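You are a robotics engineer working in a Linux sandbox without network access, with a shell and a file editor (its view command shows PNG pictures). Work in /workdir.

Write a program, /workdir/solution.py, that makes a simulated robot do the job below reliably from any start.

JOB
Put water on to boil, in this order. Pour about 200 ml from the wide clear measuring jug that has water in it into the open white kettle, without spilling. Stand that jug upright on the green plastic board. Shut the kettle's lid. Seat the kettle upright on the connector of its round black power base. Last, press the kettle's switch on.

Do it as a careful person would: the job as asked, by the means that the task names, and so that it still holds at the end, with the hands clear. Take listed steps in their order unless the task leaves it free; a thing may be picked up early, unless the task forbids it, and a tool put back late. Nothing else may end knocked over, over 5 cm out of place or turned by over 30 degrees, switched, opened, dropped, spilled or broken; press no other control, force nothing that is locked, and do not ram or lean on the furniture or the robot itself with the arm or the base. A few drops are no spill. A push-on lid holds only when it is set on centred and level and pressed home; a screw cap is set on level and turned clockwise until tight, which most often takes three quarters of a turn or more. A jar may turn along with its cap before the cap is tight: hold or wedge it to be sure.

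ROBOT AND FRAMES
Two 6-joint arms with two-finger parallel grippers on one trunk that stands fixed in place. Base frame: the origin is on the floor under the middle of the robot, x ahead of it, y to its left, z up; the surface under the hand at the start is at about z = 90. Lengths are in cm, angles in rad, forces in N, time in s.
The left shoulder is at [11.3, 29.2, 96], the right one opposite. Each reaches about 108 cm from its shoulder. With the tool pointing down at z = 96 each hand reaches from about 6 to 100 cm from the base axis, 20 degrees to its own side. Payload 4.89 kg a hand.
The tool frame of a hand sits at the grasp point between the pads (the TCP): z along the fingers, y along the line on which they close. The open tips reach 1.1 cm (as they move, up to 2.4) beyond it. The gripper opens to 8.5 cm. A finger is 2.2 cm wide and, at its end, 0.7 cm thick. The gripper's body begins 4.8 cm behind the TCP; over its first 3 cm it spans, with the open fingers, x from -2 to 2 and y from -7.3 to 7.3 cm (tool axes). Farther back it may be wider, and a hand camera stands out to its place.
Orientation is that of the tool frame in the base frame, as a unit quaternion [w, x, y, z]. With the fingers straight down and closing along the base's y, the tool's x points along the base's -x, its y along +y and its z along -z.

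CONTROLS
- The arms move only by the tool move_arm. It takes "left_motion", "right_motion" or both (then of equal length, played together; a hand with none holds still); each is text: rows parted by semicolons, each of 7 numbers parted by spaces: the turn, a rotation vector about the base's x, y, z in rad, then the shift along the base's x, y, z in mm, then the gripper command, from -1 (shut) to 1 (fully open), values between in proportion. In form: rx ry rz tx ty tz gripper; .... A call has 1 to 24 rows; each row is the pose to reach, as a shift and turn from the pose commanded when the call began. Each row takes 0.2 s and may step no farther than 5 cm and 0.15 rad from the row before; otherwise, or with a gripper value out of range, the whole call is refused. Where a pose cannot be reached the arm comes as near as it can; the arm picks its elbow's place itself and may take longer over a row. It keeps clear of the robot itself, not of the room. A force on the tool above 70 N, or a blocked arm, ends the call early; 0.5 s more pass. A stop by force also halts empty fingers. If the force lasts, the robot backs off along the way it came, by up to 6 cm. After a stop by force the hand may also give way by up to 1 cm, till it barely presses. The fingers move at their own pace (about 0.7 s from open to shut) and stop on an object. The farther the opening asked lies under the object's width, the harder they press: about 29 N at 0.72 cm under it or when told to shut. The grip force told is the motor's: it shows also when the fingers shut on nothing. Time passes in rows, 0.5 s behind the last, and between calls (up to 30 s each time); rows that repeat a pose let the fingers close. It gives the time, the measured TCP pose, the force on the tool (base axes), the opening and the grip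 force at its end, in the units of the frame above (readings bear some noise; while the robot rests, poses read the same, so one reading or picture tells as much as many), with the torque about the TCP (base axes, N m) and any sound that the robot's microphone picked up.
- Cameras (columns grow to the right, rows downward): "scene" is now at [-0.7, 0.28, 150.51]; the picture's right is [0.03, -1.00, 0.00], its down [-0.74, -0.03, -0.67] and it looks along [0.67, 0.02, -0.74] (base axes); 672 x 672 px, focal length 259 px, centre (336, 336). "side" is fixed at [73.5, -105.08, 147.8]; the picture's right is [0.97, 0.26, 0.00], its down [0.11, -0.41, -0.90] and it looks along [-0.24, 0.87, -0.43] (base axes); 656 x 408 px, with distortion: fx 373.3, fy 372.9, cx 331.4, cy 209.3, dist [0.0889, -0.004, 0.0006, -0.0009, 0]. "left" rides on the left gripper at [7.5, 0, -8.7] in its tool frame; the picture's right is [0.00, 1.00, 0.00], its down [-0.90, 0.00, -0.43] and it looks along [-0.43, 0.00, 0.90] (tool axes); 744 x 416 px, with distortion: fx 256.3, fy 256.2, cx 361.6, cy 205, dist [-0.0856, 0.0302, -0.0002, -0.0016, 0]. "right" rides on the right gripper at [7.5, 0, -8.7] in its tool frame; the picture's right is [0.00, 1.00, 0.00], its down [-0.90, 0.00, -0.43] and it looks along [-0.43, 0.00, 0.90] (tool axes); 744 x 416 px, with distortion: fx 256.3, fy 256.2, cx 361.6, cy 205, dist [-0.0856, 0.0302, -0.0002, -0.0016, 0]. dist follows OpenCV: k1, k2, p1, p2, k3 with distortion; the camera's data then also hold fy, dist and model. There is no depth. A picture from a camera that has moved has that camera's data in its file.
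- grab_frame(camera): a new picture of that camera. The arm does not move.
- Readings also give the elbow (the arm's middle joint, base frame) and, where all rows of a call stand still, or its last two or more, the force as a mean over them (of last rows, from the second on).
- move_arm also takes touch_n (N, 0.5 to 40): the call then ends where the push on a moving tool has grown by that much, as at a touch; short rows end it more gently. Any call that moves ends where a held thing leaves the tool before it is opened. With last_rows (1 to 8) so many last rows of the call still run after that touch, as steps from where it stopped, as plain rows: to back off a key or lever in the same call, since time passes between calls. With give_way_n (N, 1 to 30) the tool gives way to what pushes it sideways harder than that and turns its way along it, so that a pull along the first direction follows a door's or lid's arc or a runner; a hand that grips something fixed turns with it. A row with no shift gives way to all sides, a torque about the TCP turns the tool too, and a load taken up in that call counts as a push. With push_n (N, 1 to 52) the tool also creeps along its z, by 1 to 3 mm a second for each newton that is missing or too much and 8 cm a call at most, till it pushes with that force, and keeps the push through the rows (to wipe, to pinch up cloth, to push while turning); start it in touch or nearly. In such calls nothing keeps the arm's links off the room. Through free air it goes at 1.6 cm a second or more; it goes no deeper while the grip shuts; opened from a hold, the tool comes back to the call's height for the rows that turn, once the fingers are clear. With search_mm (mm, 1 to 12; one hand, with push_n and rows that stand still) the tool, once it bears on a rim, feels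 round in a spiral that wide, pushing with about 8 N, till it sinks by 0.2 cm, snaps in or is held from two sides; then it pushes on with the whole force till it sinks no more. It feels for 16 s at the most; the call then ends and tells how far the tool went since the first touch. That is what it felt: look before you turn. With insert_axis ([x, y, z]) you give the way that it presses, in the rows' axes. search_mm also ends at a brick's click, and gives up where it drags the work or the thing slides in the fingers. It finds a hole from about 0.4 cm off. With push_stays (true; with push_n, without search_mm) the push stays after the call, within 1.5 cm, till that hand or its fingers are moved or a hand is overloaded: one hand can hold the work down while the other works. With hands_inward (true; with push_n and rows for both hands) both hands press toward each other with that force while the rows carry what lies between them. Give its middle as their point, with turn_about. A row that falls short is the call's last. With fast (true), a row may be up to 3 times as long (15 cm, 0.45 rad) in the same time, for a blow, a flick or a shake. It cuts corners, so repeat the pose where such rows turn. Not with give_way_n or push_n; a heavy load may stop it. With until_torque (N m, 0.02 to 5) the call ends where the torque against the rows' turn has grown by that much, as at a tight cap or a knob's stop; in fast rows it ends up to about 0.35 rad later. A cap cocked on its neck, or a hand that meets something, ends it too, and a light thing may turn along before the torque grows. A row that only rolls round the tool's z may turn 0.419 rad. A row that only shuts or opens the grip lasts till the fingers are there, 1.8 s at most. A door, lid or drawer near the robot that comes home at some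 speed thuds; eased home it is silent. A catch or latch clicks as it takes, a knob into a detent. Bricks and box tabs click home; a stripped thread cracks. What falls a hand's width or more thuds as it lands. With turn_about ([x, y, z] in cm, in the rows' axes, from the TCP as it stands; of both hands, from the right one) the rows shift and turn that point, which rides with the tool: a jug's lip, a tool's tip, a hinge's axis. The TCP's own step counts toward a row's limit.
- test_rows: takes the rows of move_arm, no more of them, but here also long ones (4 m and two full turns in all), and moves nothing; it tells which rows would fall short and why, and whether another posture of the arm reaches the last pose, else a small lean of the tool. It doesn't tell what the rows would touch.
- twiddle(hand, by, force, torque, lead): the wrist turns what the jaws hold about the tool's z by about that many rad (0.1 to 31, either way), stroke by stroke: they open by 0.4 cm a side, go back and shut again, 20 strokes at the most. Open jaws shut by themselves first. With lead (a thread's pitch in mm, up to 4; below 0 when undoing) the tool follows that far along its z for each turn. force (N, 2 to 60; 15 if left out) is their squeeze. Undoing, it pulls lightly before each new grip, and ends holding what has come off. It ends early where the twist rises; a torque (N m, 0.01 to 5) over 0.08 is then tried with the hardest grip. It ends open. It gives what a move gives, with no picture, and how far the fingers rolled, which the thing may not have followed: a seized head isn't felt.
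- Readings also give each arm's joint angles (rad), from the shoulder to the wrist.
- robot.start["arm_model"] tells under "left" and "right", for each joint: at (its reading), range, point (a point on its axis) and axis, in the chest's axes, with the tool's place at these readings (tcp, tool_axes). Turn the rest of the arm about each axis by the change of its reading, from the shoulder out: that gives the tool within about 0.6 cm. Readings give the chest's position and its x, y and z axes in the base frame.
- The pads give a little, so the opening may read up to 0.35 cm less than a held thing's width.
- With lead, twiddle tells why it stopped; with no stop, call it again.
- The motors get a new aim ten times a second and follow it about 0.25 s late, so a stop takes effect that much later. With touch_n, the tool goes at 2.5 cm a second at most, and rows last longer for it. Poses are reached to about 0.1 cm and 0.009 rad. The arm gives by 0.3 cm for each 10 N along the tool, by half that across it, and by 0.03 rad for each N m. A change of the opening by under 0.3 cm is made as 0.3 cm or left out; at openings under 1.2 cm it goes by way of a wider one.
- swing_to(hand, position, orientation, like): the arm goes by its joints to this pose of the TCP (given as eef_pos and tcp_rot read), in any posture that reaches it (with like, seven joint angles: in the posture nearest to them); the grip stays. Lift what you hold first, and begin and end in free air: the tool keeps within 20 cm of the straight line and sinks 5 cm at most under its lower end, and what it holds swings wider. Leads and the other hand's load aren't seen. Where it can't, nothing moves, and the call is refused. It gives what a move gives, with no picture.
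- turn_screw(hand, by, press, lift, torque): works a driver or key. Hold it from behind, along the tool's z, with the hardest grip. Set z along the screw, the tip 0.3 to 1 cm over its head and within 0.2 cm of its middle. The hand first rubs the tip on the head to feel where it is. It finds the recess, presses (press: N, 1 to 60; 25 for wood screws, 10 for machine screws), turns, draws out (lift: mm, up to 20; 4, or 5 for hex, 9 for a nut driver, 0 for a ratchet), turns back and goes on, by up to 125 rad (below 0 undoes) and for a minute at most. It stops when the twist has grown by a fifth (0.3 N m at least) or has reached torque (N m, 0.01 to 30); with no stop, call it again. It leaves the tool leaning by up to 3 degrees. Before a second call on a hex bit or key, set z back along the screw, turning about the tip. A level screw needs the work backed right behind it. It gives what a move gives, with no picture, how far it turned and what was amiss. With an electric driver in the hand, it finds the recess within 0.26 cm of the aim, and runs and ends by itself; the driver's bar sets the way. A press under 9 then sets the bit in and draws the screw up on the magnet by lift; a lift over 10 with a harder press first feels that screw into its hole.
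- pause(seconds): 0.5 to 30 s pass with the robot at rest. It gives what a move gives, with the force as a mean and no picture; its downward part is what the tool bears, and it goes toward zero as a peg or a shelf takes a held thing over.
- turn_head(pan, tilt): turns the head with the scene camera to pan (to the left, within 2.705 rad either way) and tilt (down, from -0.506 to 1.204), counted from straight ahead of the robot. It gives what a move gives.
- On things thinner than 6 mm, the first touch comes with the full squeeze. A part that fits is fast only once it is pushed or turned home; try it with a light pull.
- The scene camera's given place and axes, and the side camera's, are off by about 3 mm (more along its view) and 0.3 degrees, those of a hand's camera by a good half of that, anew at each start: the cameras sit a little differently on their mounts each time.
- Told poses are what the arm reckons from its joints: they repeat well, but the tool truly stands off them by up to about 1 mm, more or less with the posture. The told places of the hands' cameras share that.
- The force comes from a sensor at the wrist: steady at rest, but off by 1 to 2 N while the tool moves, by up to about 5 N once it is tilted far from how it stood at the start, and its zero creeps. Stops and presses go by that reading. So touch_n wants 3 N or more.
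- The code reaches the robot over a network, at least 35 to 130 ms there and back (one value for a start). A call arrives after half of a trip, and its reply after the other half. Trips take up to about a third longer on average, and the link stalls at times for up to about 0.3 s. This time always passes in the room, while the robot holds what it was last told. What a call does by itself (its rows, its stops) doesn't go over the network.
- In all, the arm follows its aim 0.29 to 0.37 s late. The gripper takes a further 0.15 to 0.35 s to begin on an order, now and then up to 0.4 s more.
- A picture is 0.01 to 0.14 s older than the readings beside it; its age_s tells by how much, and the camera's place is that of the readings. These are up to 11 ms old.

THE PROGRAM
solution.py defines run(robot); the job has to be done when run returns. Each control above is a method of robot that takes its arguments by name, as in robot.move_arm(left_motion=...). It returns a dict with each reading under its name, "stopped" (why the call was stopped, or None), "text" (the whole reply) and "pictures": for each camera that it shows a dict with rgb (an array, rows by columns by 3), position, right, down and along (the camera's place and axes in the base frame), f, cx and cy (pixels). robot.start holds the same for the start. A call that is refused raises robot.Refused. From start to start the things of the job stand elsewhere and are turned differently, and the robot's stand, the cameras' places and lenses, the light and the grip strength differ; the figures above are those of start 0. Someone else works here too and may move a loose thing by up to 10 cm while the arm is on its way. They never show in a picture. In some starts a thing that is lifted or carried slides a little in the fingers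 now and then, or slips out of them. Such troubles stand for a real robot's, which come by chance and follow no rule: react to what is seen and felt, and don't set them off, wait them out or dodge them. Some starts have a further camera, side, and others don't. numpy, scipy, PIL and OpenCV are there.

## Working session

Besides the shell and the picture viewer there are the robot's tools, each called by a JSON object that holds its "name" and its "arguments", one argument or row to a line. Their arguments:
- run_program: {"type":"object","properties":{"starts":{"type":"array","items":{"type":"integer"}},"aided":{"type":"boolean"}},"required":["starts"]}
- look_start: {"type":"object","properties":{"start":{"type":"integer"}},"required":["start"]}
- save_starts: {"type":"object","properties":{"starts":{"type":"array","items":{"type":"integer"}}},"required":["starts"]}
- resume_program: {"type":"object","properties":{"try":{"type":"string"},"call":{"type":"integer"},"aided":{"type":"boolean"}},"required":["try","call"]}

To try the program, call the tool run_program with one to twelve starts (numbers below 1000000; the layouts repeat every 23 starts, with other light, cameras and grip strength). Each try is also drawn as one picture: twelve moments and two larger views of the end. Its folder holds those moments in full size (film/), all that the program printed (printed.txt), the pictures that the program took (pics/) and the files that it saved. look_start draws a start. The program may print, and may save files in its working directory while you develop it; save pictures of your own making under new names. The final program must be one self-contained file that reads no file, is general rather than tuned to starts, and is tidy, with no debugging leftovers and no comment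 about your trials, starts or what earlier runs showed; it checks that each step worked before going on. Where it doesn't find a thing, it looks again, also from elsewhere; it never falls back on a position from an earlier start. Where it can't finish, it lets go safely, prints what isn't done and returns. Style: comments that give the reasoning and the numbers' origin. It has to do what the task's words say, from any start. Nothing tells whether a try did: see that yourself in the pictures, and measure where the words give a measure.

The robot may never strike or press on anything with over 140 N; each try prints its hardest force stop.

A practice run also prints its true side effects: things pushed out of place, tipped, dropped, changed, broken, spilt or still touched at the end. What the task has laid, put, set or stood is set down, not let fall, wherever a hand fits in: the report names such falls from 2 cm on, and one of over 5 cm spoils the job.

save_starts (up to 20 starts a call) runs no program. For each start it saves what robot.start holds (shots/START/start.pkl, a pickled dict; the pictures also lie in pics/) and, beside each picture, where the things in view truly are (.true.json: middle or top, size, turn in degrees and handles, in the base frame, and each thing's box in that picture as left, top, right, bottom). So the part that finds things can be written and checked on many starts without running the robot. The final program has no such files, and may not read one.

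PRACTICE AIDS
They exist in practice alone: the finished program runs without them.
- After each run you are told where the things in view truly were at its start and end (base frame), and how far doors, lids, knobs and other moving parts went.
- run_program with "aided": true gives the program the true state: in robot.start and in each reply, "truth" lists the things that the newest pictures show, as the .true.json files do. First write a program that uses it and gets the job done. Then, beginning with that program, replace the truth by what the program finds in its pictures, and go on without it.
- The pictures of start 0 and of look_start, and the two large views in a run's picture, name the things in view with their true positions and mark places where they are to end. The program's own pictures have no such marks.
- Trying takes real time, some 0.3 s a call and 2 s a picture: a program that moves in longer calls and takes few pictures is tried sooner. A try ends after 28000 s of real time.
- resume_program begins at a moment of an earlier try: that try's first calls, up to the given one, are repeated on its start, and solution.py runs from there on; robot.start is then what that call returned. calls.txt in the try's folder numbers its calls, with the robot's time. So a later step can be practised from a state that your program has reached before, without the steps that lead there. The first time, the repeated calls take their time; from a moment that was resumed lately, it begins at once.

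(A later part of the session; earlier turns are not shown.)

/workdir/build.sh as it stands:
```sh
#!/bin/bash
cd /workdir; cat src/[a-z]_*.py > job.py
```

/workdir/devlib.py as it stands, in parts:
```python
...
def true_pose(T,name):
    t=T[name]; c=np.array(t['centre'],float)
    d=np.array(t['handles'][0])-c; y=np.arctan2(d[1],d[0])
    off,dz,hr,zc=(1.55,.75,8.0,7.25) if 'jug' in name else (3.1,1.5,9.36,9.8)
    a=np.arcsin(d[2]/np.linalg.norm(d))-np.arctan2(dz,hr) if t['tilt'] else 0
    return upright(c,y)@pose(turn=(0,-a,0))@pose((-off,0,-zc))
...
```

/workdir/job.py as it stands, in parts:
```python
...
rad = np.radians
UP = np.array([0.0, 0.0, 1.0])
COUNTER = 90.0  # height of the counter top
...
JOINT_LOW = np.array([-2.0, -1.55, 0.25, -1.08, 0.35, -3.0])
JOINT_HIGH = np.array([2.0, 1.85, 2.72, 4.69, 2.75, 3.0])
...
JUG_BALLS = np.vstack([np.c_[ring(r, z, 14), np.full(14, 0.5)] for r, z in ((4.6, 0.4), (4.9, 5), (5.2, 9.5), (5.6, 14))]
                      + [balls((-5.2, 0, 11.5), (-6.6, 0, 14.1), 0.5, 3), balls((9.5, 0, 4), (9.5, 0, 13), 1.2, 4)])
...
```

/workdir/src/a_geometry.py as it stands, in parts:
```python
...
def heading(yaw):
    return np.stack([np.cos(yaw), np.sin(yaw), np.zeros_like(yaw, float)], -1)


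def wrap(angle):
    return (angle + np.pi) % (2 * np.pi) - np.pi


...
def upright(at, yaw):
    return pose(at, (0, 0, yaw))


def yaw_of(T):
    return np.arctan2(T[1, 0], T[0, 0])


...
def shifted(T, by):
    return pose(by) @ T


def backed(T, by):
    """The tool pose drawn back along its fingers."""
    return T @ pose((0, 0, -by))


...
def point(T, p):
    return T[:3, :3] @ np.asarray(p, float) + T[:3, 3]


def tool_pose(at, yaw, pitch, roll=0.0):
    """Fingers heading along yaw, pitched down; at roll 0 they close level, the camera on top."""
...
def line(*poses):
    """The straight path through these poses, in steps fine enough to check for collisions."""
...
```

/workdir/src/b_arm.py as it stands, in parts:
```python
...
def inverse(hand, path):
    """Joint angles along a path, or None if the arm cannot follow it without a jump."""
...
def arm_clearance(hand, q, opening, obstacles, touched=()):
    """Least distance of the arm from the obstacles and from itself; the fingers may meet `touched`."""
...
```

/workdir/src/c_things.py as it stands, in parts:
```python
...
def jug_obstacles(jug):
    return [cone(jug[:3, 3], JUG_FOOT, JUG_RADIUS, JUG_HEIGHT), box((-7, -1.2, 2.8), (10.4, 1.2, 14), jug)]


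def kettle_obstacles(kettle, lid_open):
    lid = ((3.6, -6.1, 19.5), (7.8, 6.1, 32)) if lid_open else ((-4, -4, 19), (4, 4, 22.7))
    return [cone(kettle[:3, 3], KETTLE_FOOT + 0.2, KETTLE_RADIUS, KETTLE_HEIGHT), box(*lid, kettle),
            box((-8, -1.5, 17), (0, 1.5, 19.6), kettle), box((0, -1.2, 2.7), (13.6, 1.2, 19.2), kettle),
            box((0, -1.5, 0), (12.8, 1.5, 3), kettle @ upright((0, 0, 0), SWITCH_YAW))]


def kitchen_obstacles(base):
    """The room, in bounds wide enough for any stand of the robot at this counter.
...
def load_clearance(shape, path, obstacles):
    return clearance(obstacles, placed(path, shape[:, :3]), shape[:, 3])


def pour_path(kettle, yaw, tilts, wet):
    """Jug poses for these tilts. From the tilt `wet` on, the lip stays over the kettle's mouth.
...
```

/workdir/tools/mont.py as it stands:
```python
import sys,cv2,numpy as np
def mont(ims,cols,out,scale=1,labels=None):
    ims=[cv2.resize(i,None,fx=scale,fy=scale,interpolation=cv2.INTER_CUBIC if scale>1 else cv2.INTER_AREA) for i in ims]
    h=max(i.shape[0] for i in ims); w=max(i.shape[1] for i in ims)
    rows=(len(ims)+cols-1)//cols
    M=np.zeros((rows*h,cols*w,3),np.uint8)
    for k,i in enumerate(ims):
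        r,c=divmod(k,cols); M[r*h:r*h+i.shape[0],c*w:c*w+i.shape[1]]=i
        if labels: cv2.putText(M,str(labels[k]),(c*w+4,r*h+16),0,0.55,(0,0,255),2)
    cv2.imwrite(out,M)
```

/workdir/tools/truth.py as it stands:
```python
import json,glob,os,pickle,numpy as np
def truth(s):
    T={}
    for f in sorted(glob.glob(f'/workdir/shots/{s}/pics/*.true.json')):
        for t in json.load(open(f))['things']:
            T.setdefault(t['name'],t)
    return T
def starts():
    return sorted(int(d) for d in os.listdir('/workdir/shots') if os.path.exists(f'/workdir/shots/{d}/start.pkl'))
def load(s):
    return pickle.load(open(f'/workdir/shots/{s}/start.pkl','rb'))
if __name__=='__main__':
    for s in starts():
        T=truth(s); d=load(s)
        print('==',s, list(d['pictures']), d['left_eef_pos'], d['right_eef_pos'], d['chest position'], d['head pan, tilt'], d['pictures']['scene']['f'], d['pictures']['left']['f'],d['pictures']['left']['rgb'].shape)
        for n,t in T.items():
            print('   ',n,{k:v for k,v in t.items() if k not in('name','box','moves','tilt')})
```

View /workdir/viz/m1.png

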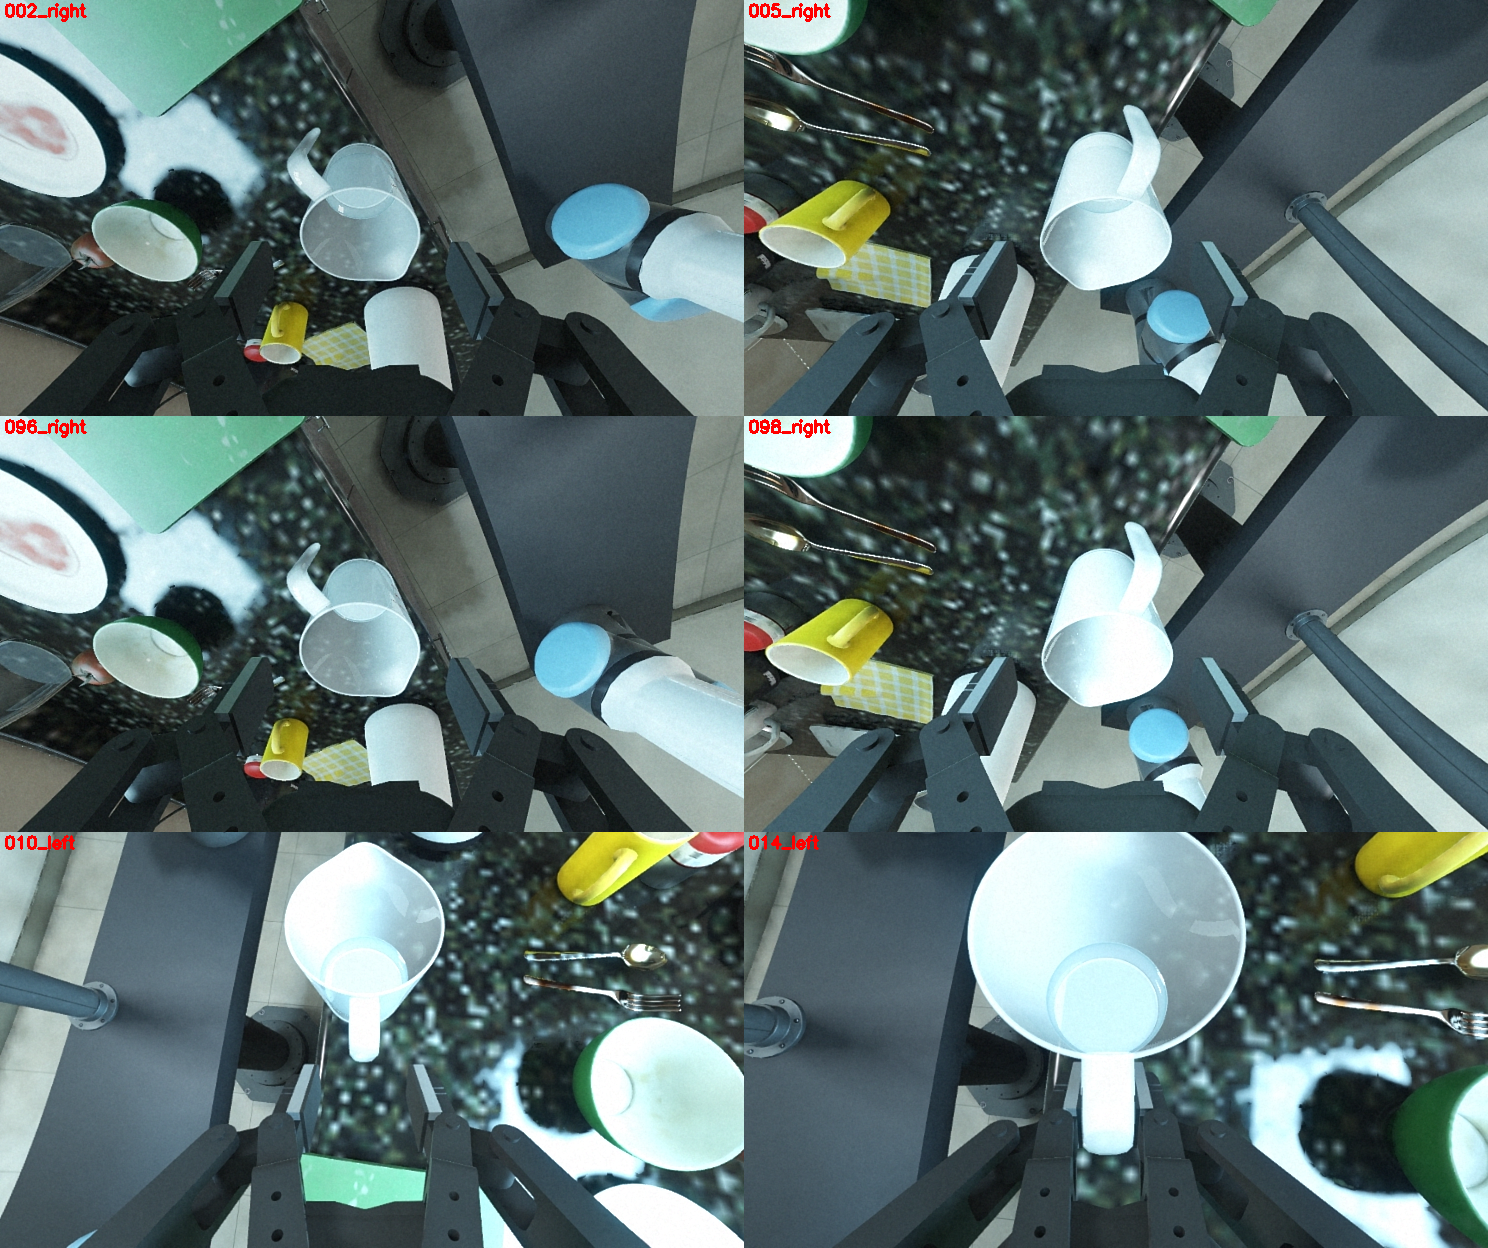

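View /workdir/viz/m2.png

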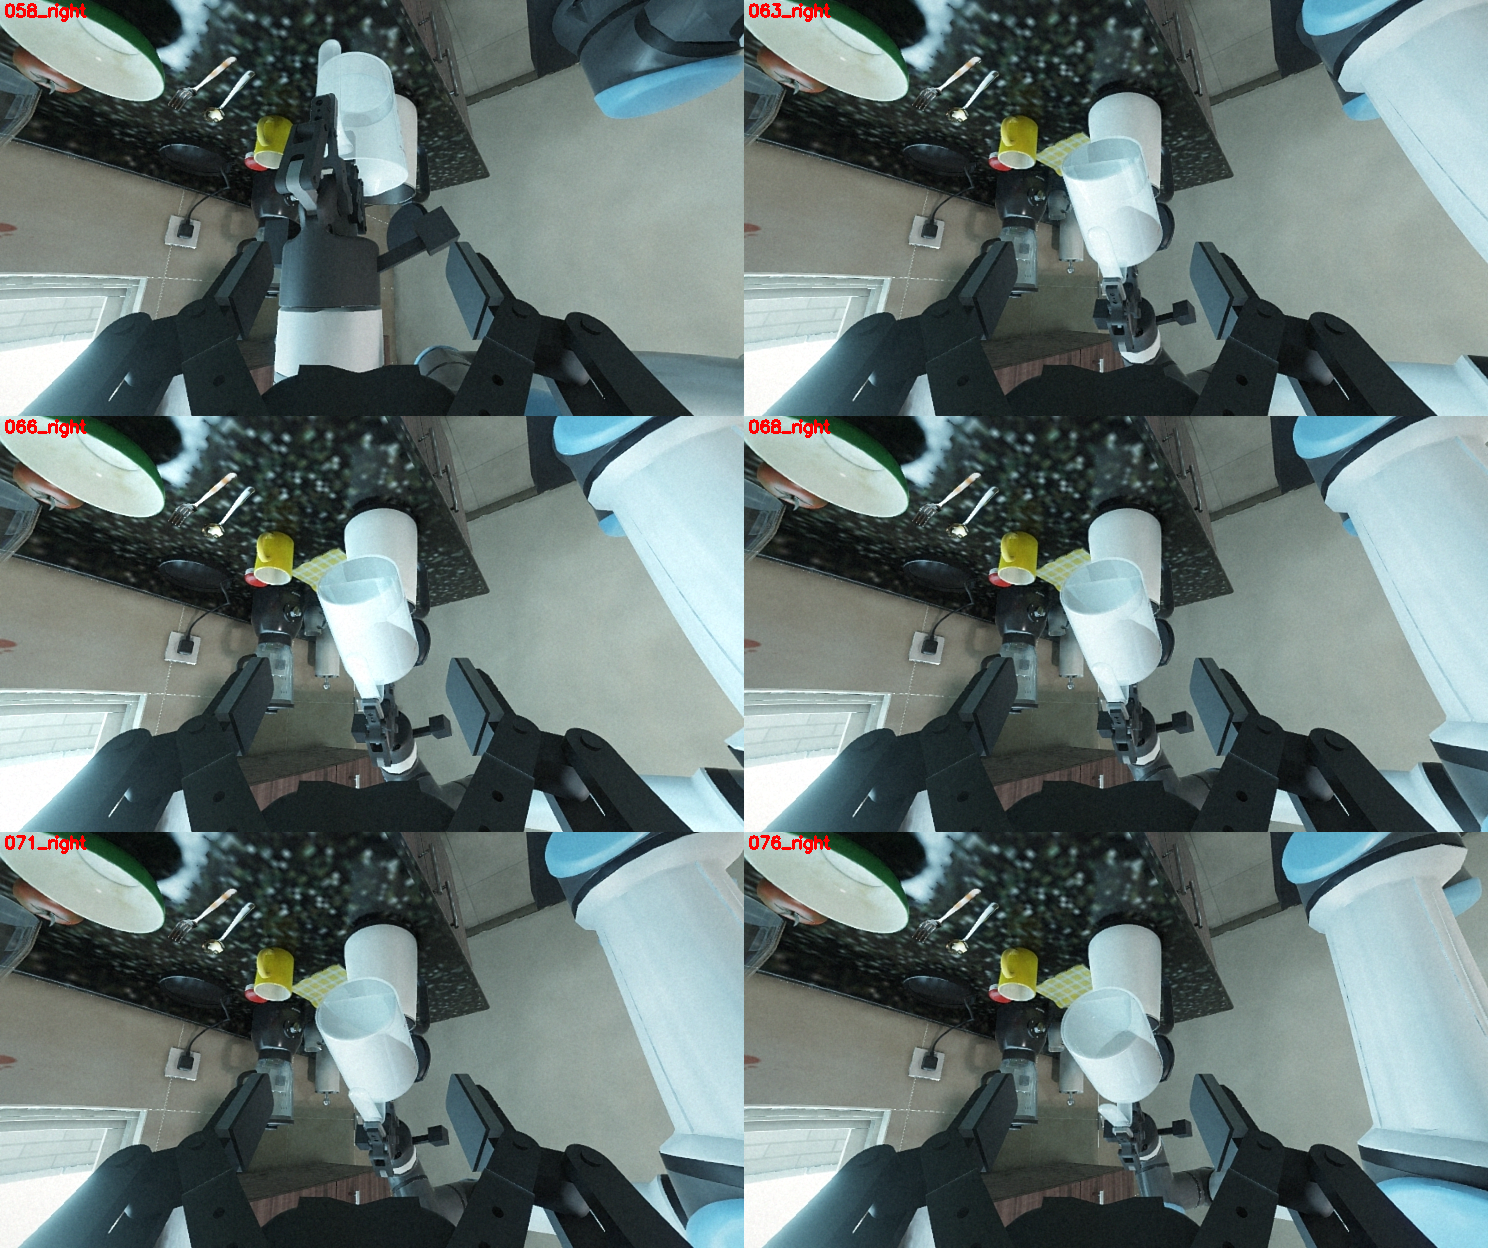

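```bash
cd /workdir && python3 - <<'E'
import sys; sys.path.insert(0,'tools')
from mont import *
P='runs/007_start0/pics/'
n=['016_left','031_left','035_left','043_left']
ims=[cv2.imread(P+x+'.png')[0:330,190:540] for x in n]
ims=[(255*(i/255.)**2.2).astype(np.uint8) for i in ims]
mont(ims,2,'viz/m1.png',2,n)
E
cat runs/007_start0/pics/016_left.json
```

```text
{"position": [39.72, -3.11, 117.07], "right": [0.9965, 0.0826, -0.0007], "down": [0.0814, -0.9839, -0.1591], "along": [-0.0137, 0.1585, -0.9873], "f": 256.3, "cx": 361.6, "cy": 205.0, "fy": 256.2, "dist": [-0.0856, 0.0302, -0.0002, -0.0016, 0], "model": "radial", "age_s": 0.042}
```

View /workdir/viz/m1.png

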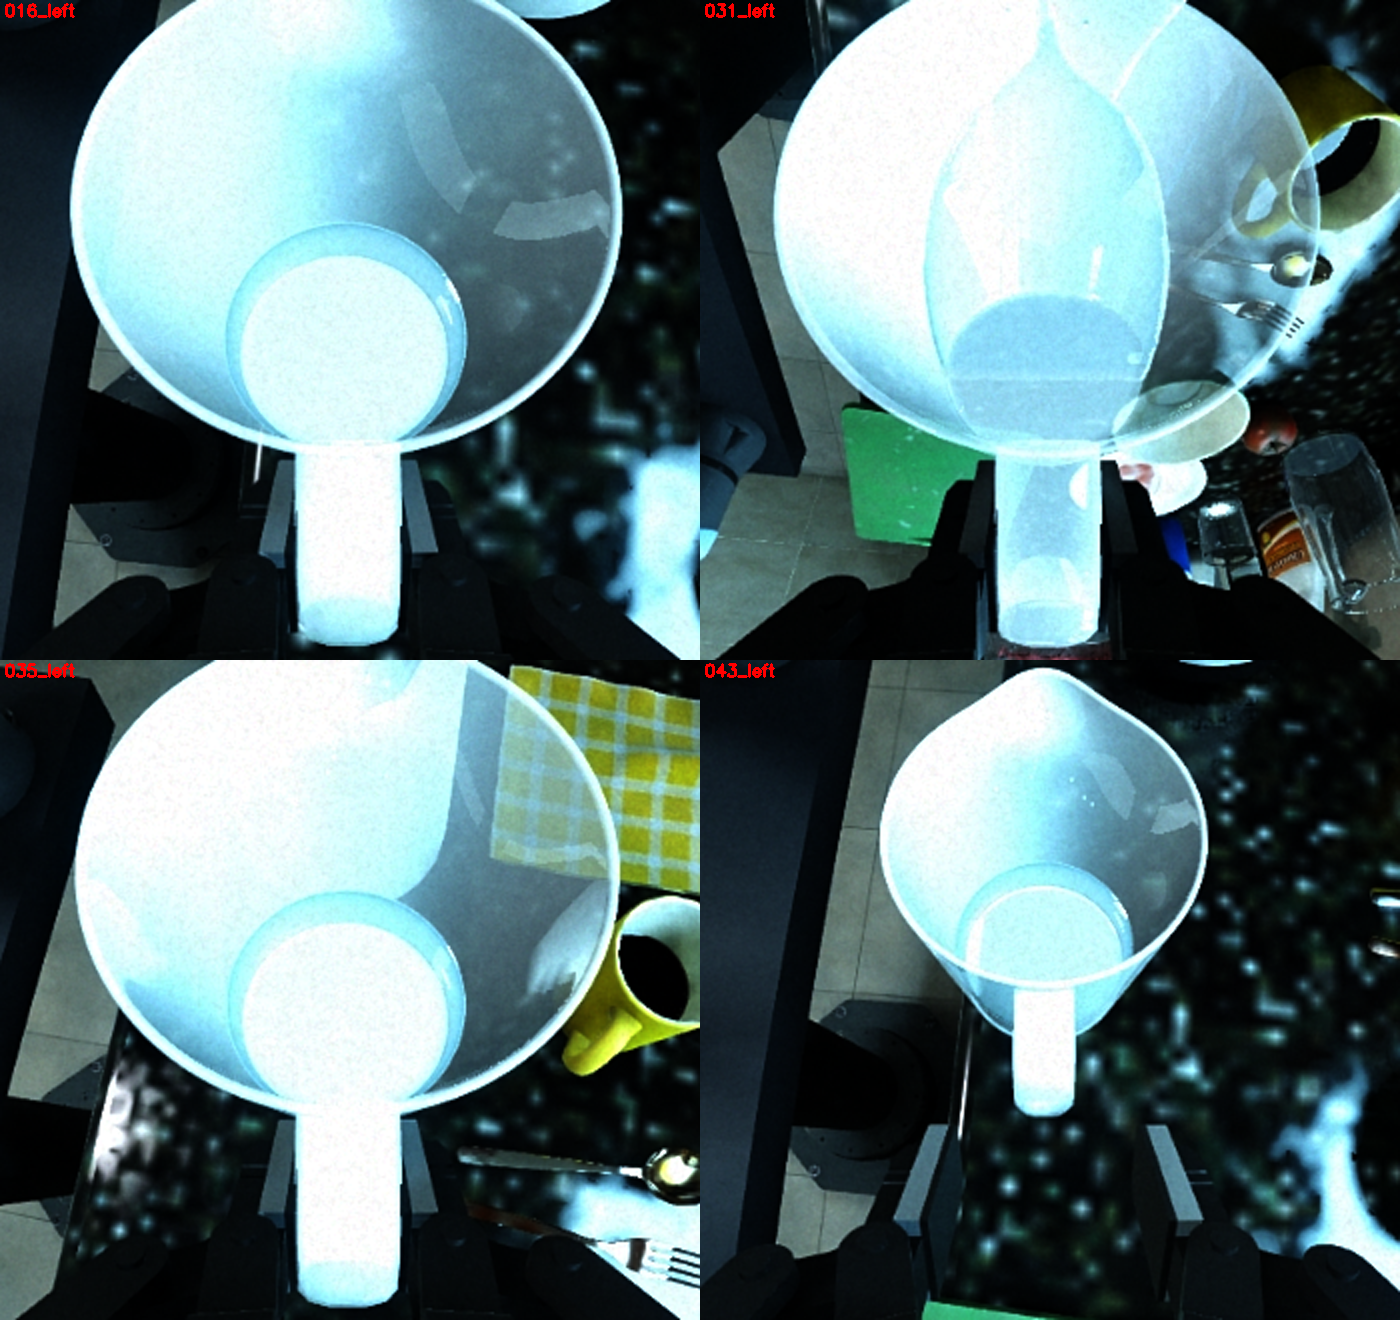

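```bash
cd /workdir && python3 - <<'E'
import sys; sys.path[:0]=['tools','.']
from truth import *
from devlib import *
d=load(0); print(d['arm_model']['left']['range'],d['arm_model']['right']['range'])
print([k for k in d.keys()])
for s in starts():
    T=truth(s); d=load(s)
    j=true_pose(T,'measuring jug') if 'measuring jug' in T else None; k=true_pose(T,'kettle') if 'kettle' in T else None
    f=lambda P: None if P is None else (np.round(P[:2,3]).tolist(),round(np.degrees(yaw_of(P))))
    b=[t for n,t in T.items() if 'board' in n]
    print(s,s%23,f(j),f(k),T.get('kettle base',{}).get('centre'),[(t['centre'][:2],t.get('yaw')) for t in b],np.round(d['left_eef_pos']),np.round(d['right_eef_pos']),np.round(d['pictures']['scene']['position']))
print(truth(0).keys()); print(truth(0)['kettle'])
E
```

```text
[[-2.96706, 2.96706], [-1.65806, 1.95477], [0.0, 0.0], [0.03491, 2.86234], [-1.15192, 4.76475], [-2.96706, 2.96706], [-3.05433, 3.05433]] [[-2.96706, 2.96706], [-1.65806, 1.95477], [0.0, 0.0], [0.03491, 2.86234], [-1.15192, 4.76475], [-2.96706, 2.96706], [-3.05433, 3.05433]]
['stopped', 'text', 'time', 'left_eef_pos', 'left_tcp_rot', 'left_contact_force', 'left_torque', 'left_gripper_width', 'left_grasp_force', 'left_joint angles', 'left_elbow', 'right_eef_pos', 'right_tcp_rot', 'right_contact_force', 'right_torque', 'right_gripper_width', 'right_grasp_force', 'right_joint angles', 'right_elbow', 'chest position', 'chest axes', 'head pan, tilt', 'pictures', 'arm_model']
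0 0 ([39.0, 4.0], -85) ([48.0, 34.0], 110) [98.9, 17.9, 91.1] [([44.0, -36.7], -93.0)] [ 38.  41. 131.] [ 39.  -1. 134.] [ -1.   0. 151.]
1 1 ([42.0, 2.0], -33) ([48.0, 22.0], 94) [97.3, 11.8, 91.1] [([44.3, -34.1], -91.0)] [ 41.  38. 131.] [ 38.  -8. 135.] [ -1.  -1. 151.]
2 2 ([41.0, 9.0], -150) ([45.0, 41.0], -97) [93.6, 4.2, 91.1] [([43.8, -36.0], -90.0)] [ 32.  35. 136.] [ 39.   1. 131.] [ -1.   0. 150.]
3 3 ([49.0, 16.0], -66) ([46.0, 51.0], 67) [98.6, 11.1, 91.1] [([50.2, -29.0], -90.0)] [ 30.  36. 133.] [ 39.   4. 133.] [ -0.   2. 152.]
4 4 ([51.0, -12.0], 174) ([50.0, 20.0], 100) [98.0, 3.8, 91.1] [([53.8, -41.0], -90.0)] [ 33.  20. 131.] [ 38.  -4. 131.] [ -1.  -1. 151.]
6 6 ([42.0, 13.0], -18) ([49.0, 41.0], 179) [92.8, 11.2, 91.1] [([44.4, -29.9], -91.0)] [ 38.  41. 131.] [ 38.   5. 134.] [ -0.   0. 151.]
9 9 ([48.0, 1.0], 164) ([44.0, 34.0], -84) [97.6, 7.5, 91.1] [([47.5, -40.9], -92.0)] [ 36.  31. 131.] [ 38. -28. 131.] [ -0.  -0. 151.]
10 10 ([46.0, -3.0], -17) ([46.0, 25.0], -134) [97.5, 14.1, 91.1] [([48.8, -36.0], -90.0)] [ 36.  31. 131.] [ 39.  -3. 131.] [ -0.  -0. 151.]
11 11 ([40.0, -6.0], -38) ([43.0, 14.0], 166) [91.6, 3.5, 91.1] [([42.0, -41.1], -91.0)] [ 35.  18. 131.] [ 37. -12. 136.] [ -1.  -2. 151.]
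13 13 ([49.0, -5.0], 1) ([43.0, 20.0], -99) [98.2, 17.7, 91.5] [([48.8, -36.0], -90.0)] [ 33.  20. 137.] [ 38.  -9. 135.] [ -1.  -1. 150.]
14 14 ([45.0, 1.0], -87) ([49.0, 23.0], -5) [103.3, 17.6, 91.1] [([50.4, -34.3], 99.0)] [ 37.  29. 136.] [ 38.  -5. 131.] [ -1.  -1. 151.]
15 15 ([43.0, -8.0], -79) ([45.0, 35.0], -84) [92.2, 6.4, 91.1] [([48.8, -41.0], -90.0)] [ 31.  36. 137.] [ 39.   0. 131.] [ -0.  -0. 151.]
16 16 ([46.0, -14.0], 95) ([47.0, 24.0], -166) [94.9, 1.1, 91.5] [([46.2, -43.3], -83.0)] [ 38.  28. 136.] [ 51. -28. 123.] [ -0.  -1. 151.]
17 17 ([39.0, -7.0], 173) ([46.0, 24.0], -122) [90.5, 7.4, 91.1] [([43.8, -36.0], -90.0)] [ 40.  39. 131.] [ 39.  -4. 131.] [ -1.  -1. 151.]
18 18 ([46.0, -8.0], -166) ([42.0, 22.0], 0) [95.5, 3.7, 91.1] [([48.8, -41.0], -90.0)] [ 33.  21. 137.] [ 51. -28. 123.] [ -0.  -1. 152.]
19 19 ([41.0, 0.0], 2) ([43.0, 46.0], 73) [95.1, 6.0, 91.1] [([48.8, -36.0], -90.0)] [ 30.  37. 139.] [ 38.   6. 133.] [ -0.   1. 151.]
20 20 ([42.0, 15.0], 121) ([47.0, 39.0], 111) [97.6, 26.3, 91.1] [([48.8, -31.0], -90.0)] [ 32.  35. 135.] [ 39.   3. 135.] [ -1.   1. 150.]
21 21 ([40.0, -3.0], 43) ([42.0, 43.0], -18) [96.1, 21.4, 91.1] [([43.6, -33.6], 90.0)] [ 30.  37. 135.] [ 39.   1. 131.] [ -1.   1. 151.]
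22 22 ([46.0, -1.0], 133) ([48.0, 39.0], 128) [96.8, 11.4, 91.1] [([48.8, -36.0], -90.0)] [ 28.  38. 136.] [ 39.   2. 131.] [ -1.   0. 151.]
23 0 ([39.0, 4.0], -85) ([48.0, 34.0], 110) [98.9, 17.9, 91.1] [([44.0, -36.7], -93.0)] [ 30.  37. 135.] [ 39.   4. 131.] [ -0.   0. 151.]
24 1 ([42.0, 2.0], -33) ([48.0, 22.0], 94) [97.3, 11.8, 91.1] [([44.3, -34.1], -91.0)] [ 35.  32. 135.] [ 38.  -5. 133.] [ -0.  -1. 151.]
25 2 ([41.0, 9.0], -150) ([45.0, 41.0], -97) [93.6, 4.2, 91.1] [([43.8, -36.0], -90.0)] [ 38.  41. 131.] [ 39.  -1. 133.] [ -1.   0. 150.]
26 3 ([49.0, 16.0], -66) ([46.0, 51.0], 67) [98.6, 11.1, 91.1] [([50.2, -29.0], -90.0)] [ 29.  37. 135.] [ 39.   0. 131.] [ -1.   2. 151.]
27 4 ([51.0, -12.0], 174) ([50.0, 20.0], 100) [98.0, 3.8, 91.1] [([53.8, -41.0], -90.0)] [ 37.  30. 131.] [ 38.  -6. 131.] [  0.  -1. 152.]
28 5 ([43.0, -15.0], 171) ([44.0, 25.0], -36) [98.9, 15.8, 91.1] [([46.1, -46.1], -92.0)] [ 37.  30. 133.] [ 38. -28. 133.] [ -0.  -1. 152.]
29 6 ([42.0, 13.0], -18) ([49.0, 41.0], 179) [92.8, 11.2, 91.1] [([44.4, -29.9], -91.0)] [ 31.  36. 137.] [ 39.   3. 131.] [ -0.   0. 151.]
32 9 ([48.0, 1.0], 164) ([44.0, 34.0], -84) [97.6, 7.5, 91.1] [([47.5, -40.9], -92.0)] [ 41.  39. 131.] [ 38. -28. 131.] [ -1.  -0. 150.]
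33 10 ([46.0, -3.0], -17) ([46.0, 25.0], -134) [97.5, 14.1, 91.1] [([48.8, -36.0], -90.0)] [ 35.  32. 131.] [ 39.  -2. 131.] [ -0.  -0. 151.]
34 11 ([40.0, -6.0], -38) ([43.0, 14.0], 166) [91.6, 3.5, 91.1] [([42.0, -41.1], -91.0)] [ 34.  19. 135.] [ 38.  -7. 131.] [ -1.  -2. 151.]
36 13 ([49.0, -5.0], 1) ([43.0, 20.0], -99) [98.2, 17.7, 91.5] [([48.8, -36.0], -90.0)] [ 40.  26. 131.] [ 38.  -7. 131.] [ -0.  -1. 152.]
37 14 ([45.0, 1.0], -87) ([49.0, 23.0], -5) [103.3, 17.6, 91.1] [([50.4, -34.3], 99.0)] [ 37.  30. 137.] [ 38.  -7. 131.] [ -1.  -1. 151.]
38 15 ([43.0, -8.0], -79) ([45.0, 35.0], -84) [92.2, 6.4, 91.1] [([48.8, -41.0], -90.0)] [ 37.  29. 131.] [ 39.  -3. 131.] [  0.  -1. 152.]
39 16 ([46.0, -14.0], 95) ([47.0, 24.0], -166) [94.9, 1.1, 91.5] [([46.2, -43.3], -83.0)] [ 36.  31. 131.] [ 38. -28. 131.] [ -0.  -1. 151.]
dict_keys(['measuring jug', 'kettle', 'plastic board', 'kettle lid', 'kettle base', 'kettle switch'])
{'name': 'kettle', 'centre': [47.4, 36.9, 99.8], 'size': [21.9, 15.6, 19.6], 'yaw': 110.0, 'tilt': 0, 'foot_top_z': [90.0, 109.6], 'handles': [[44.2, 45.7, 101.3]], 'box': [258, 140, 402, 263]}
```

```bash
cd /workdir && cat > src/e_plans.py <<'E'
# ---------------------------------------------------------------- plans
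# Both vessels are taken by the top bar of the handle, the finger tips against the wall below it. The
# tips then bear the weight's turning moment, which the pads' friction alone would not hold.
JUG_BAR, KETTLE_BAR = 2.15, 2.3  # the handles' widths as the gripper reads them
APPROACH = 9.0  # the fingers come in straight from this far
SAFE = 1.2  # least planned clearance: twice what the arm's model and a sighting may be off


def handle_grip(wall, z, pitch, roll):
    """Nearly shut, the tips reach 2.3 cm beyond the TCP, and their corners 1.1 cm to its side."""
    return tool_pose((wall + 2.3 * np.cos(pitch) + 1.1 * np.sin(pitch), 0, z), np.pi, pitch, roll)


def jug_grip(pitch, roll=0.0):
    return handle_grip(5.65, 12.6, pitch, roll)


def kettle_grip(pitch, roll):
    return handle_grip(6.0, 16.9, pitch, roll)


def room_for(hand, path, opening, obstacles, touched=()):
    """The arm's clearance along a path of the tool; far below zero if it cannot follow the path."""
    q = inverse(hand, path)
    return -99 if q is None else arm_clearance(hand, q, opening, obstacles, touched)


def room_to_take(hand, thing, grip, obstacles, own):
    tool = thing @ grip
    return min(room_for(hand, line(backed(tool, APPROACH), tool), 4.5, obstacles, own),
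               room_for(hand, line(tool, shifted(tool, 3 * UP)), 2.5, obstacles))


def room_to_carry(hand, path, grip, shape, obstacles):
    room = room_for(hand, path @ grip, 2.5, obstacles)
    return room if room < SAFE else min(room, load_clearance(shape, path, obstacles))


def routes(start, goal, bypass=None):
    """Level paths of a held thing between two poses, turning either way, with their costs.

    Besides the straight one there are paths over a higher point, and round the point `bypass`.
    """
    a, b = start[:3, 3], goal[:3, 3]
    high = max(a[2], b[2], COUNTER + 11.5)
    tracks = [[a, b], [a, np.r_[a[:2], high], np.r_[b[:2], high], b]]
    if bypass is not None:
        angles = [np.arctan2(*(p - bypass)[1::-1]) for p in (a, b)]
        sweep = wrap(angles[1] - angles[0])
        for sweep in (sweep, sweep - 2 * np.pi * np.sign(sweep)):
            arc = bypass + 23 * heading(angles[0] + sweep * np.linspace(0.2, 0.9, 6))
            tracks.append([a, *np.c_[arc[:, :2], np.full(6, high)], b])
    turn = wrap(yaw_of(goal) - yaw_of(start))
    found = []
    for track in map(np.array, tracks):
        marks = np.r_[0, np.cumsum(np.linalg.norm(np.diff(track, axis=0), axis=1) + 1e-6)]
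        for sweep in (turn, turn - 2 * np.pi * np.sign(turn)):
            share = np.linspace(0, 1, int(max(marks[-1] / 2.5, abs(sweep) / 0.1)) + 2)
            path = np.tile(np.eye(4), (len(share), 1, 1))
            path[:, :3, :3] = Rotation.from_rotvec(np.outer(yaw_of(start) + share * sweep, UP)).as_matrix()
            path[:, :3, 3] = np.transpose([np.interp(share * marks[-1], marks, axis) for axis in track.T])
            # What slips beyond the counter's front edge (x 30 to 44) would fall to the floor.
            found.append((marks[-1] + 10 * abs(sweep) + 4 * max(0, 38 - track[:, 0].min()), path))
    return sorted(found, key=lambda route: route[0])


def best_route(hand, start, goal, grip, shape, obstacles, bypass=None):
    """The cheapest route with room enough: (cost, path), or None."""
    for cost, path in routes(start, goal, bypass):
        room = room_to_carry(hand, path, grip, shape, obstacles)
        if room >= SAFE:
            return cost + 10 * max(0, 2.5 - room), path
    return None


def plan_pour(hand, jug, grip, kettle, obstacles):
    """Ways to bring the held jug to the kettle and pour, cheapest first: (cost, yaw, route)."""
    found = []
    for off in rad(np.arange(-90, 91, 15)):
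        yaw = yaw_of(kettle) + np.pi + off
        pour = pour_path(kettle, yaw, rad(np.arange(0, 91, 6)), rad(50))
        room = min(room_for(hand, pour @ grip, 2.5, obstacles),
                   load_clearance(JUG_BALLS, pour, obstacles))
        route = room >= SAFE - 0.5 and best_route(hand, jug, pour[0], grip, JUG_BALLS, obstacles, kettle[:3, 3])
        if route:
            found.append((route[0] + 40 * max(0, 2.0 - room), yaw, route[1]))
    return sorted(found, key=lambda option: option[0])


def plan_set_down(hand, start, grip, shape, goals, obstacles, bypass=None):
    """The cheapest route to 3 cm over one of the goals (cost, pose), from which the hand can draw back."""
    ranked = sorted(((cost + 10 * abs(wrap(yaw_of(goal) - yaw_of(start))), cost, goal) for cost, goal in goals),
                    key=lambda option: option[0])
    best = None
    for bound, cost, goal in ranked:
        if best and bound > best[0]:
            break
        room = room_to_take(hand, goal, grip, obstacles, ())
        route = room >= SAFE and best_route(hand, start, shifted(goal, 3 * UP), grip, shape, obstacles, bypass)
        if route:
            total = bound + 10 * max(0, 2.5 - room)
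            if not best or total < best[0]:
                best = total, goal, route[1]
    return best


def board_spots(board):
    """Places for the jug: the board's middle, or along it, yet short of the grip hole at one end."""
    return [(4 * abs(along), upright(point(board, (along, 0, 0)), yaw))
            for along in (0, -4, 4, -8, 8) for yaw in rad(np.arange(0, 360, 15))]
E
./build.sh; cat > tools/planstat.py <<'E'
import sys,time; sys.path[:0]=['/workdir/tools','/workdir']
from truth import *
from devlib import *
def layout(s):
    T=truth(s); b=T['plastic board']
    return true_pose(T,'measuring jug'),true_pose(T,'kettle'),np.array(T['kettle base']['centre']),upright((*b['centre'][:2],91.1),rad(b['yaw']))
def rnd(d):
    while 1:
        j=np.array([d.uniform(38,52),d.uniform(-15,17),90]); k=np.array([d.uniform(40,52),d.uniform(14,54),90])
        if np.linalg.norm(j-k)>22: break
    return upright(j,d.uniform(-np.pi,np.pi)),upright(k,d.uniform(-np.pi,np.pi)),np.array([d.uniform(90,103),d.uniform(1,26),91]),upright((d.uniform(42,54),d.uniform(-46,-29),91.1),rad(d.uniform(-100,-80)))
def test(jug,ket,base,board):
    obs=kitchen_obstacles(base)+kettle_obstacles(ket,True); out=[]
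    for pitch in (55,45,65,75):
        g=jug_grip(rad(pitch)); r=room_to_take('left',jug,g,obs,jug_obstacles(jug))
        if r<SAFE: out.append(f'{pitch}:take {r:.1f}'); continue
        P=plan_pour('left',shifted(jug,3*UP),g,ket,obs)
        if not P: out.append(f'{pitch}:nopour'); continue
        for c,yaw,route in P[:3]:
            b=plan_set_down('left',route[-1],g,JUG_BALLS,board_spots(board),obs,ket[:3,3])
            if b: 
                out.append(f'OK {pitch} n{len(P)} cost {c:.0f} off {np.degrees(wrap(yaw-yaw_of(ket)-np.pi)):.0f} yaw {np.degrees(wrap(yaw)):.0f} minx {route[:,0,3].min():.0f} place {b[0]:.0f} {np.degrees(yaw_of(b[1])):.0f} {np.linalg.norm(b[1][:2,3]-board[:2,3]):.0f}'); return out
        out.append(f'{pitch}:noplace')
    return out
if __name__=='__main__':
    L=[(s,layout(s)) for s in starts() if s<23 or s==28] if len(sys.argv)<2 else [(i,rnd(np.random.default_rng(i))) for i in range(int(sys.argv[1]))]
    for s,l in L:
        t=time.time(); o=test(*l)
        print(s,np.round(l[0][:2,3]),round(np.degrees(yaw_of(l[0]))),np.round(l[1][:2,3]),round(np.degrees(yaw_of(l[1]))),o,round(time.time()-t,1),flush=True)
E
python3 tools/planstat.py
```

```text
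0 [39.  4.] -85 [48. 34.] 110 ['55:take 0.0', '45:noplace', '65:take 0.1', '75:nopour'] 1.4
1 [42.  2.] -33 [48. 22.] 94 ['OK 55 n1 cost 31 off 0 yaw -86 minx 42 place 51 -165 8'] 0.6
2 [41.  9.] -150 [45. 41.] -97 ['55:nopour', '45:nopour', '65:nopour', '75:nopour'] 0.7
3 [49. 16.] -66 [46. 51.] 67 ['OK 55 n4 cost 40 off 0 yaw -113 minx 39 place 30 75 0'] 0.4
4 [ 51. -12.] 174 [50. 20.] 100 ['55:nopour', '45:nopour', '65:nopour', '75:nopour'] 0.5
6 [42. 13.] -18 [49. 41.] 179 ['55:nopour', '45:nopour', '65:nopour', '75:nopour'] 0.4
9 [48.  1.] 164 [44. 34.] -84 ['55:nopour', '45:nopour', '65:nopour', '75:take 0.2'] 0.7
10 [46. -3.] -17 [46. 25.] -134 ['55:take -99.0', '45:take -99.0', '65:take -2.5', '75:nopour'] 0.1
11 [40. -6.] -38 [43. 14.] 166 ['55:take -99.0', '45:take -99.0', '65:take -2.4', '75:nopour'] 0.1
13 [49. -5.] 1 [43. 20.] -99 ['55:take -99.0', '45:take -99.0', '65:take -0.5', '75:nopour'] 0.1
14 [45.  1.] -87 [49. 23.] -5 ['55:nopour', '45:take -99.0', '65:take 0.8', '75:take 0.5'] 0.1
15 [43. -8.] -79 [45. 35.] -84 ['55:take -99.0', '45:take -99.0', '65:take -99.0', '75:nopour'] 0.1
16 [ 46. -14.] 95 [47. 24.] -166 ['55:take -6.0', '45:take -6.2', '65:take -4.6', '75:take -2.1'] 0.0
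17 [39. -7.] 173 [46. 24.] -122 ['55:nopour', '45:take -1.3', '65:nopour', '75:nopour'] 0.5
18 [46. -8.] -166 [42. 22.] 0 ['55:nopour', '45:nopour', '65:nopour', '75:nopour'] 0.4
19 [41.  0.] 2 [43. 46.] 73 ['OK 55 n4 cost 59 off 0 yaw -107 minx 38 place 31 75 0'] 0.4
20 [42. 15.] 121 [47. 39.] 111 ['OK 55 n3 cost 70 off 0 yaw -69 minx 42 place 22 60 0'] 0.4
21 [40. -3.] 43 [42. 43.] -18 ['55:nopour', '45:nopour', '65:nopour', '75:nopour'] 0.4
22 [46. -1.] 133 [48. 39.] 128 ['OK 55 n1 cost 97 off -30 yaw -82 minx 46 place 56 90 4'] 0.7
28 [ 43. -15.] 171 [44. 25.] -36 ['55:nopour', '45:take 0.6', '65:nopour', '75:nopour'] 0.4
```

```bash
cd /workdir && cat > tools/maps.py <<'E'
import sys; sys.path[:0]=['/workdir/tools','/workdir']
from devlib import *
import job
room=kitchen_obstacles((97,12))
def why(hand,path,obs):
    q=inverse(hand,path)
    if q is None:
        lo,hi=job.JOINT_LOW.copy(),job.JOINT_HIGH.copy()
        job.JOINT_LOW[:]=-9; job.JOINT_HIGH[:]=9
        qs=[inverse(hand,p) for p in path]; job.JOINT_LOW[:]=lo; job.JOINT_HIGH[:]=hi
        if any(x is None for x in qs): return 'R'
        q=np.vstack(qs); bad=((q<lo)|(q>hi)).any(0)
        return str(np.argmax(bad)+1) if bad.any() else 'J'
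    if arm_clearance(hand,q,2.5,[])<1.0: return 's'
    if arm_clearance(hand,q,2.5,obs)<1.2: return 'o'
    return '.'
if __name__=='__main__':
  yaws=np.arange(-180,180,10)
  print(' '*26+''.join({-180:'W',-90:'S',0:'E',90:'N'}.get(y,' ') for y in yaws))
  for hand in ('left','right'):
   for pitch,roll in ((40,0),(55,0),(75,0),(55,180)):
    for k in ((42,15),(50,20),(42,35),(50,35),(45,52)):
        K=upright((*k,90),0); g=jug_grip(rad(pitch),rad(roll))
        print(f'{hand:5} pour {pitch} {roll:3} {str(k):9}',''.join(why(hand,pour_path(K,rad(y),rad(np.arange(0,85,6)),rad(50))@g,room+kettle_obstacles(K,True)[:1]) for y in yaws))
  for hand in ('left','right'):
   for pitch,roll in ((45,0),(55,0),(75,0),(55,180)):
    for k in ((40,-12),(50,-12),(40,14),(50,14),(48,-38)):
        g=jug_grip(rad(pitch),rad(roll)); 
        print(f'{hand:5} take {pitch} {roll:3} {str(k):9}',''.join(why(hand,line(backed(upright((*k,90),rad(y))@g,9),upright((*k,90),rad(y))@g),room) for y in yaws))
E
python3 tools/maps.py
```

```text
                          W        S        E        N        
left  pour 40   0 (42, 15)  oosssooooRRRRRRRRRRRRoo.....o.oRRRR6
left  pour 40   0 (50, 20)  6ooossoooRRRRRRRRRRRRRRoo....oooRRR6
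left  pour 40   0 (42, 35)  RR6ssss......sRRRRRRR3o......ooo1RRR
left  pour 40   0 (50, 35)  R66oosss....RRRRRRRRRRRRo......oo1RR
left  pour 40   0 (45, 52)  RRRR6..sss...ooRRRRRRRRRR........o11
left  pour 55   0 (42, 15)  oooooo.oooRRRRRRRRRRooo.....o.oRRRR6
left  pour 55   0 (50, 20)  6ooo...oo.RRRRRRRRRRRRooo....oooJRR6
left  pour 55   0 (42, 35)  RR6ooo......o.ooooooooo......ooo1RRR
left  pour 55   0 (50, 35)  R66..........RRRRRRRRR3oo......oooRR
left  pour 55   0 (45, 52)  RRRR66.......ooooRRRRRRo.........o11
left  pour 75   0 (42, 15)  66ooo....oo.......oooo55....o.ooR666
left  pour 75   0 (50, 20)  66...........RRRRRRooooo5.....o.6666
left  pour 75   0 (42, 35)  RR666......oo.oooooooo...55..ooooRRR
left  pour 75   0 (50, 35)  6666.........ooooooooooo.55....ooo6R
left  pour 75   0 (45, 52)  RRRR666.......ooooooooo.....5....oo1
left  pour 55 180 (42, 15)  oooooo.oooRRRRRRRRRRooo..ssoo.oRRRR.
left  pour 55 180 (50, 20)  .ooo...oo.RRRRRRRRRRRRooo.sssoooJRR.
left  pour 55 180 (42, 35)  RR.ooo......o.ooo66666o....ssooo1RRR
left  pour 55 180 (50, 35)  R............RRRRRRRRR3oo..osoooooRR
left  pour 55 180 (45, 52)  RRRR.........ooooRRRRRR6......ssoo11
right pour 40   0 (42, 15)  RRRRRRRRRRRRoooRRRRRRRRRRRRRRRRRRss3
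right pour 40   0 (50, 20)  RRRRRRRRRRRRRRRRRRRRRRRRRRRRRRRRRRRR
right pour 40   0 (42, 35)  RRRRRRRRRRRRRRRRRRRRRRRRRRRRRRRRRRRR
right pour 40   0 (50, 35)  RRRRRRRRRRRRRRRRRRRRRRRRRRRRRRRRRRRR
right pour 40   0 (45, 52)  RRRRRRRRRRRRRRRRRRRRRRRRRRRRRRRRRRRR
right pour 55   0 (42, 15)  RRRRRRRRRRRRRooRRRRRRRRRRRRRRRRRRooR
right pour 55   0 (50, 20)  RRRRRRRRRRRRRRRRRRRRRRRRRRRRRRRRRRRR
right pour 55   0 (42, 35)  RRRRRRRRRRRRRRRRRRRRRRRRRRRRRRRRRRRR
right pour 55   0 (50, 35)  RRRRRRRRRRRRRRRRRRRRRRRRRRRRRRRRRRRR
right pour 55   0 (45, 52)  RRRRRRRRRRRRRRRRRRRRRRRRRRRRRRRRRRRR
right pour 75   0 (42, 15)  RRRRRRRRRRRRRoo5RRRRRRRRRRRRRRRRoo3R
right pour 75   0 (50, 20)  RRRRRRRRRRRRRRRRRRRRRRRRRRRRRRRRRRRR
right pour 75   0 (42, 35)  RRRRRRRRRRRRRRRRRRRRRRRRRRRRRRRRRRRR
right pour 75   0 (50, 35)  RRRRRRRRRRRRRRRRRRRRRRRRRRRRRRRRRRRR
right pour 75   0 (45, 52)  RRRRRRRRRRRRRRRRRRRRRRRRRRRRRRRRRRRR
right pour 55 180 (42, 15)  RRRRRRRRRRRRRsoRRRRRRRRRRRRRRRRRRooR
right pour 55 180 (50, 20)  RRRRRRRRRRRRRRRRRRRRRRRRRRRRRRRRRRRR
right pour 55 180 (42, 35)  RRRRRRRRRRRRRRRRRRRRRRRRRRRRRRRRRRRR
right pour 55 180 (50, 35)  RRRRRRRRRRRRRRRRRRRRRRRRRRRRRRRRRRRR
right pour 55 180 (45, 52)  RRRRRRRRRRRRRRRRRRRRRRRRRRRRRRRRRRRR
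left  take 45   0 (40, -12) oo.oooRRRRRRRRRRRRR............66..o
left  take 45   0 (50, -12) ..ooooRRRRRRRRRRRRRRR...........6...
left  take 45   0 (40, 14)  .....o..ooo...................ooR.6.
left  take 45   0 (50, 14)  ......ooo...3RRRRR3.oo............6.
left  take 45   0 (48, -38) ooRRRRRRRRRRRRRRRRRRRRR.....oo66oooo
left  take 55   0 (40, -12) ....oooRRRRRRRRRRR3............66...
left  take 55   0 (50, -12) ..ooo.3RRRRRRRRRRRRRR...........6...
left  take 55   0 (40, 14)  ..........o.......................6.
left  take 55   0 (50, 14)  ........o.........................6.
left  take 55   0 (48, -38) oRRRRRRRRRRRRRRRRRRRRRR....ooo66oooo
left  take 75   0 (40, -12) ....ooooo......................66...
left  take 75   0 (50, -12) ..oooo...RRRRRRRRR..............6...
left  take 75   0 (40, 14)  ..................................6.
left  take 75   0 (50, 14)  ..................................6.
left  take 75   0 (48, -38) RRRRRRRRRRRRRRRRRRRRRRRR3.....66...o
left  take 55 180 (40, -12) ....oooRRRRRRRRRRR3.................
left  take 55 180 (50, -12) ..ooo.3RRRRRRRRRRRRRR...............
left  take 55 180 (40, 14)  ..........o....666..................
left  take 55 180 (50, 14)  ........o......666..................
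left  take 55 180 (48, -38) oRRRRRRRRRRRRRRRRRRRRRR....ooooooooo
right take 45   0 (40, -12) ..6.......................ooo..o....
right take 45   0 (50, -12) ..6..............oRRRRRRR...ooo.....
right take 45   0 (40, 14)  ooo.66...........RRRRRRRRRRRRRRooo..
right take 45   0 (50, 14)  ....6...........RRRRRRRRRRRRRRRooooo
right take 45   0 (48, -38) RRoo.ooooooooooo...........oo......6
right take 55   0 (40, -12) ..6.......................oo........
right take 55   0 (50, -12) ..6.........................o.......
right take 55   0 (40, 14)  .....6............RRRRRRRRRRRRoooo..
right take 55   0 (50, 14)  ....6...........RRRRRRRRRRRRRRR..oo.
right take 55   0 (48, -38) oooo.o.oooooooo....................6
right take 75   0 (40, -12) ..6.................................
right take 75   0 (50, -12) ..6.................................
right take 75   0 (40, 14)  .....6................33R3....ooo...
right take 75   0 (50, 14)  ....6.............RRRRRRRRRRR...oooo
right take 75   0 (48, -38) ....oo.............................6
right take 55 180 (40, -12) ...................6666...oo........
right take 55 180 (50, -12) ...................666......o.......
right take 55 180 (40, 14)  ..................RRRRRRRRRRRRoooo..
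right take 55 180 (50, 14)  ................RRRRRRRRRRRRRRR..oo.
right take 55 180 (48, -38) oooo.o.oooooooo.666.................
```

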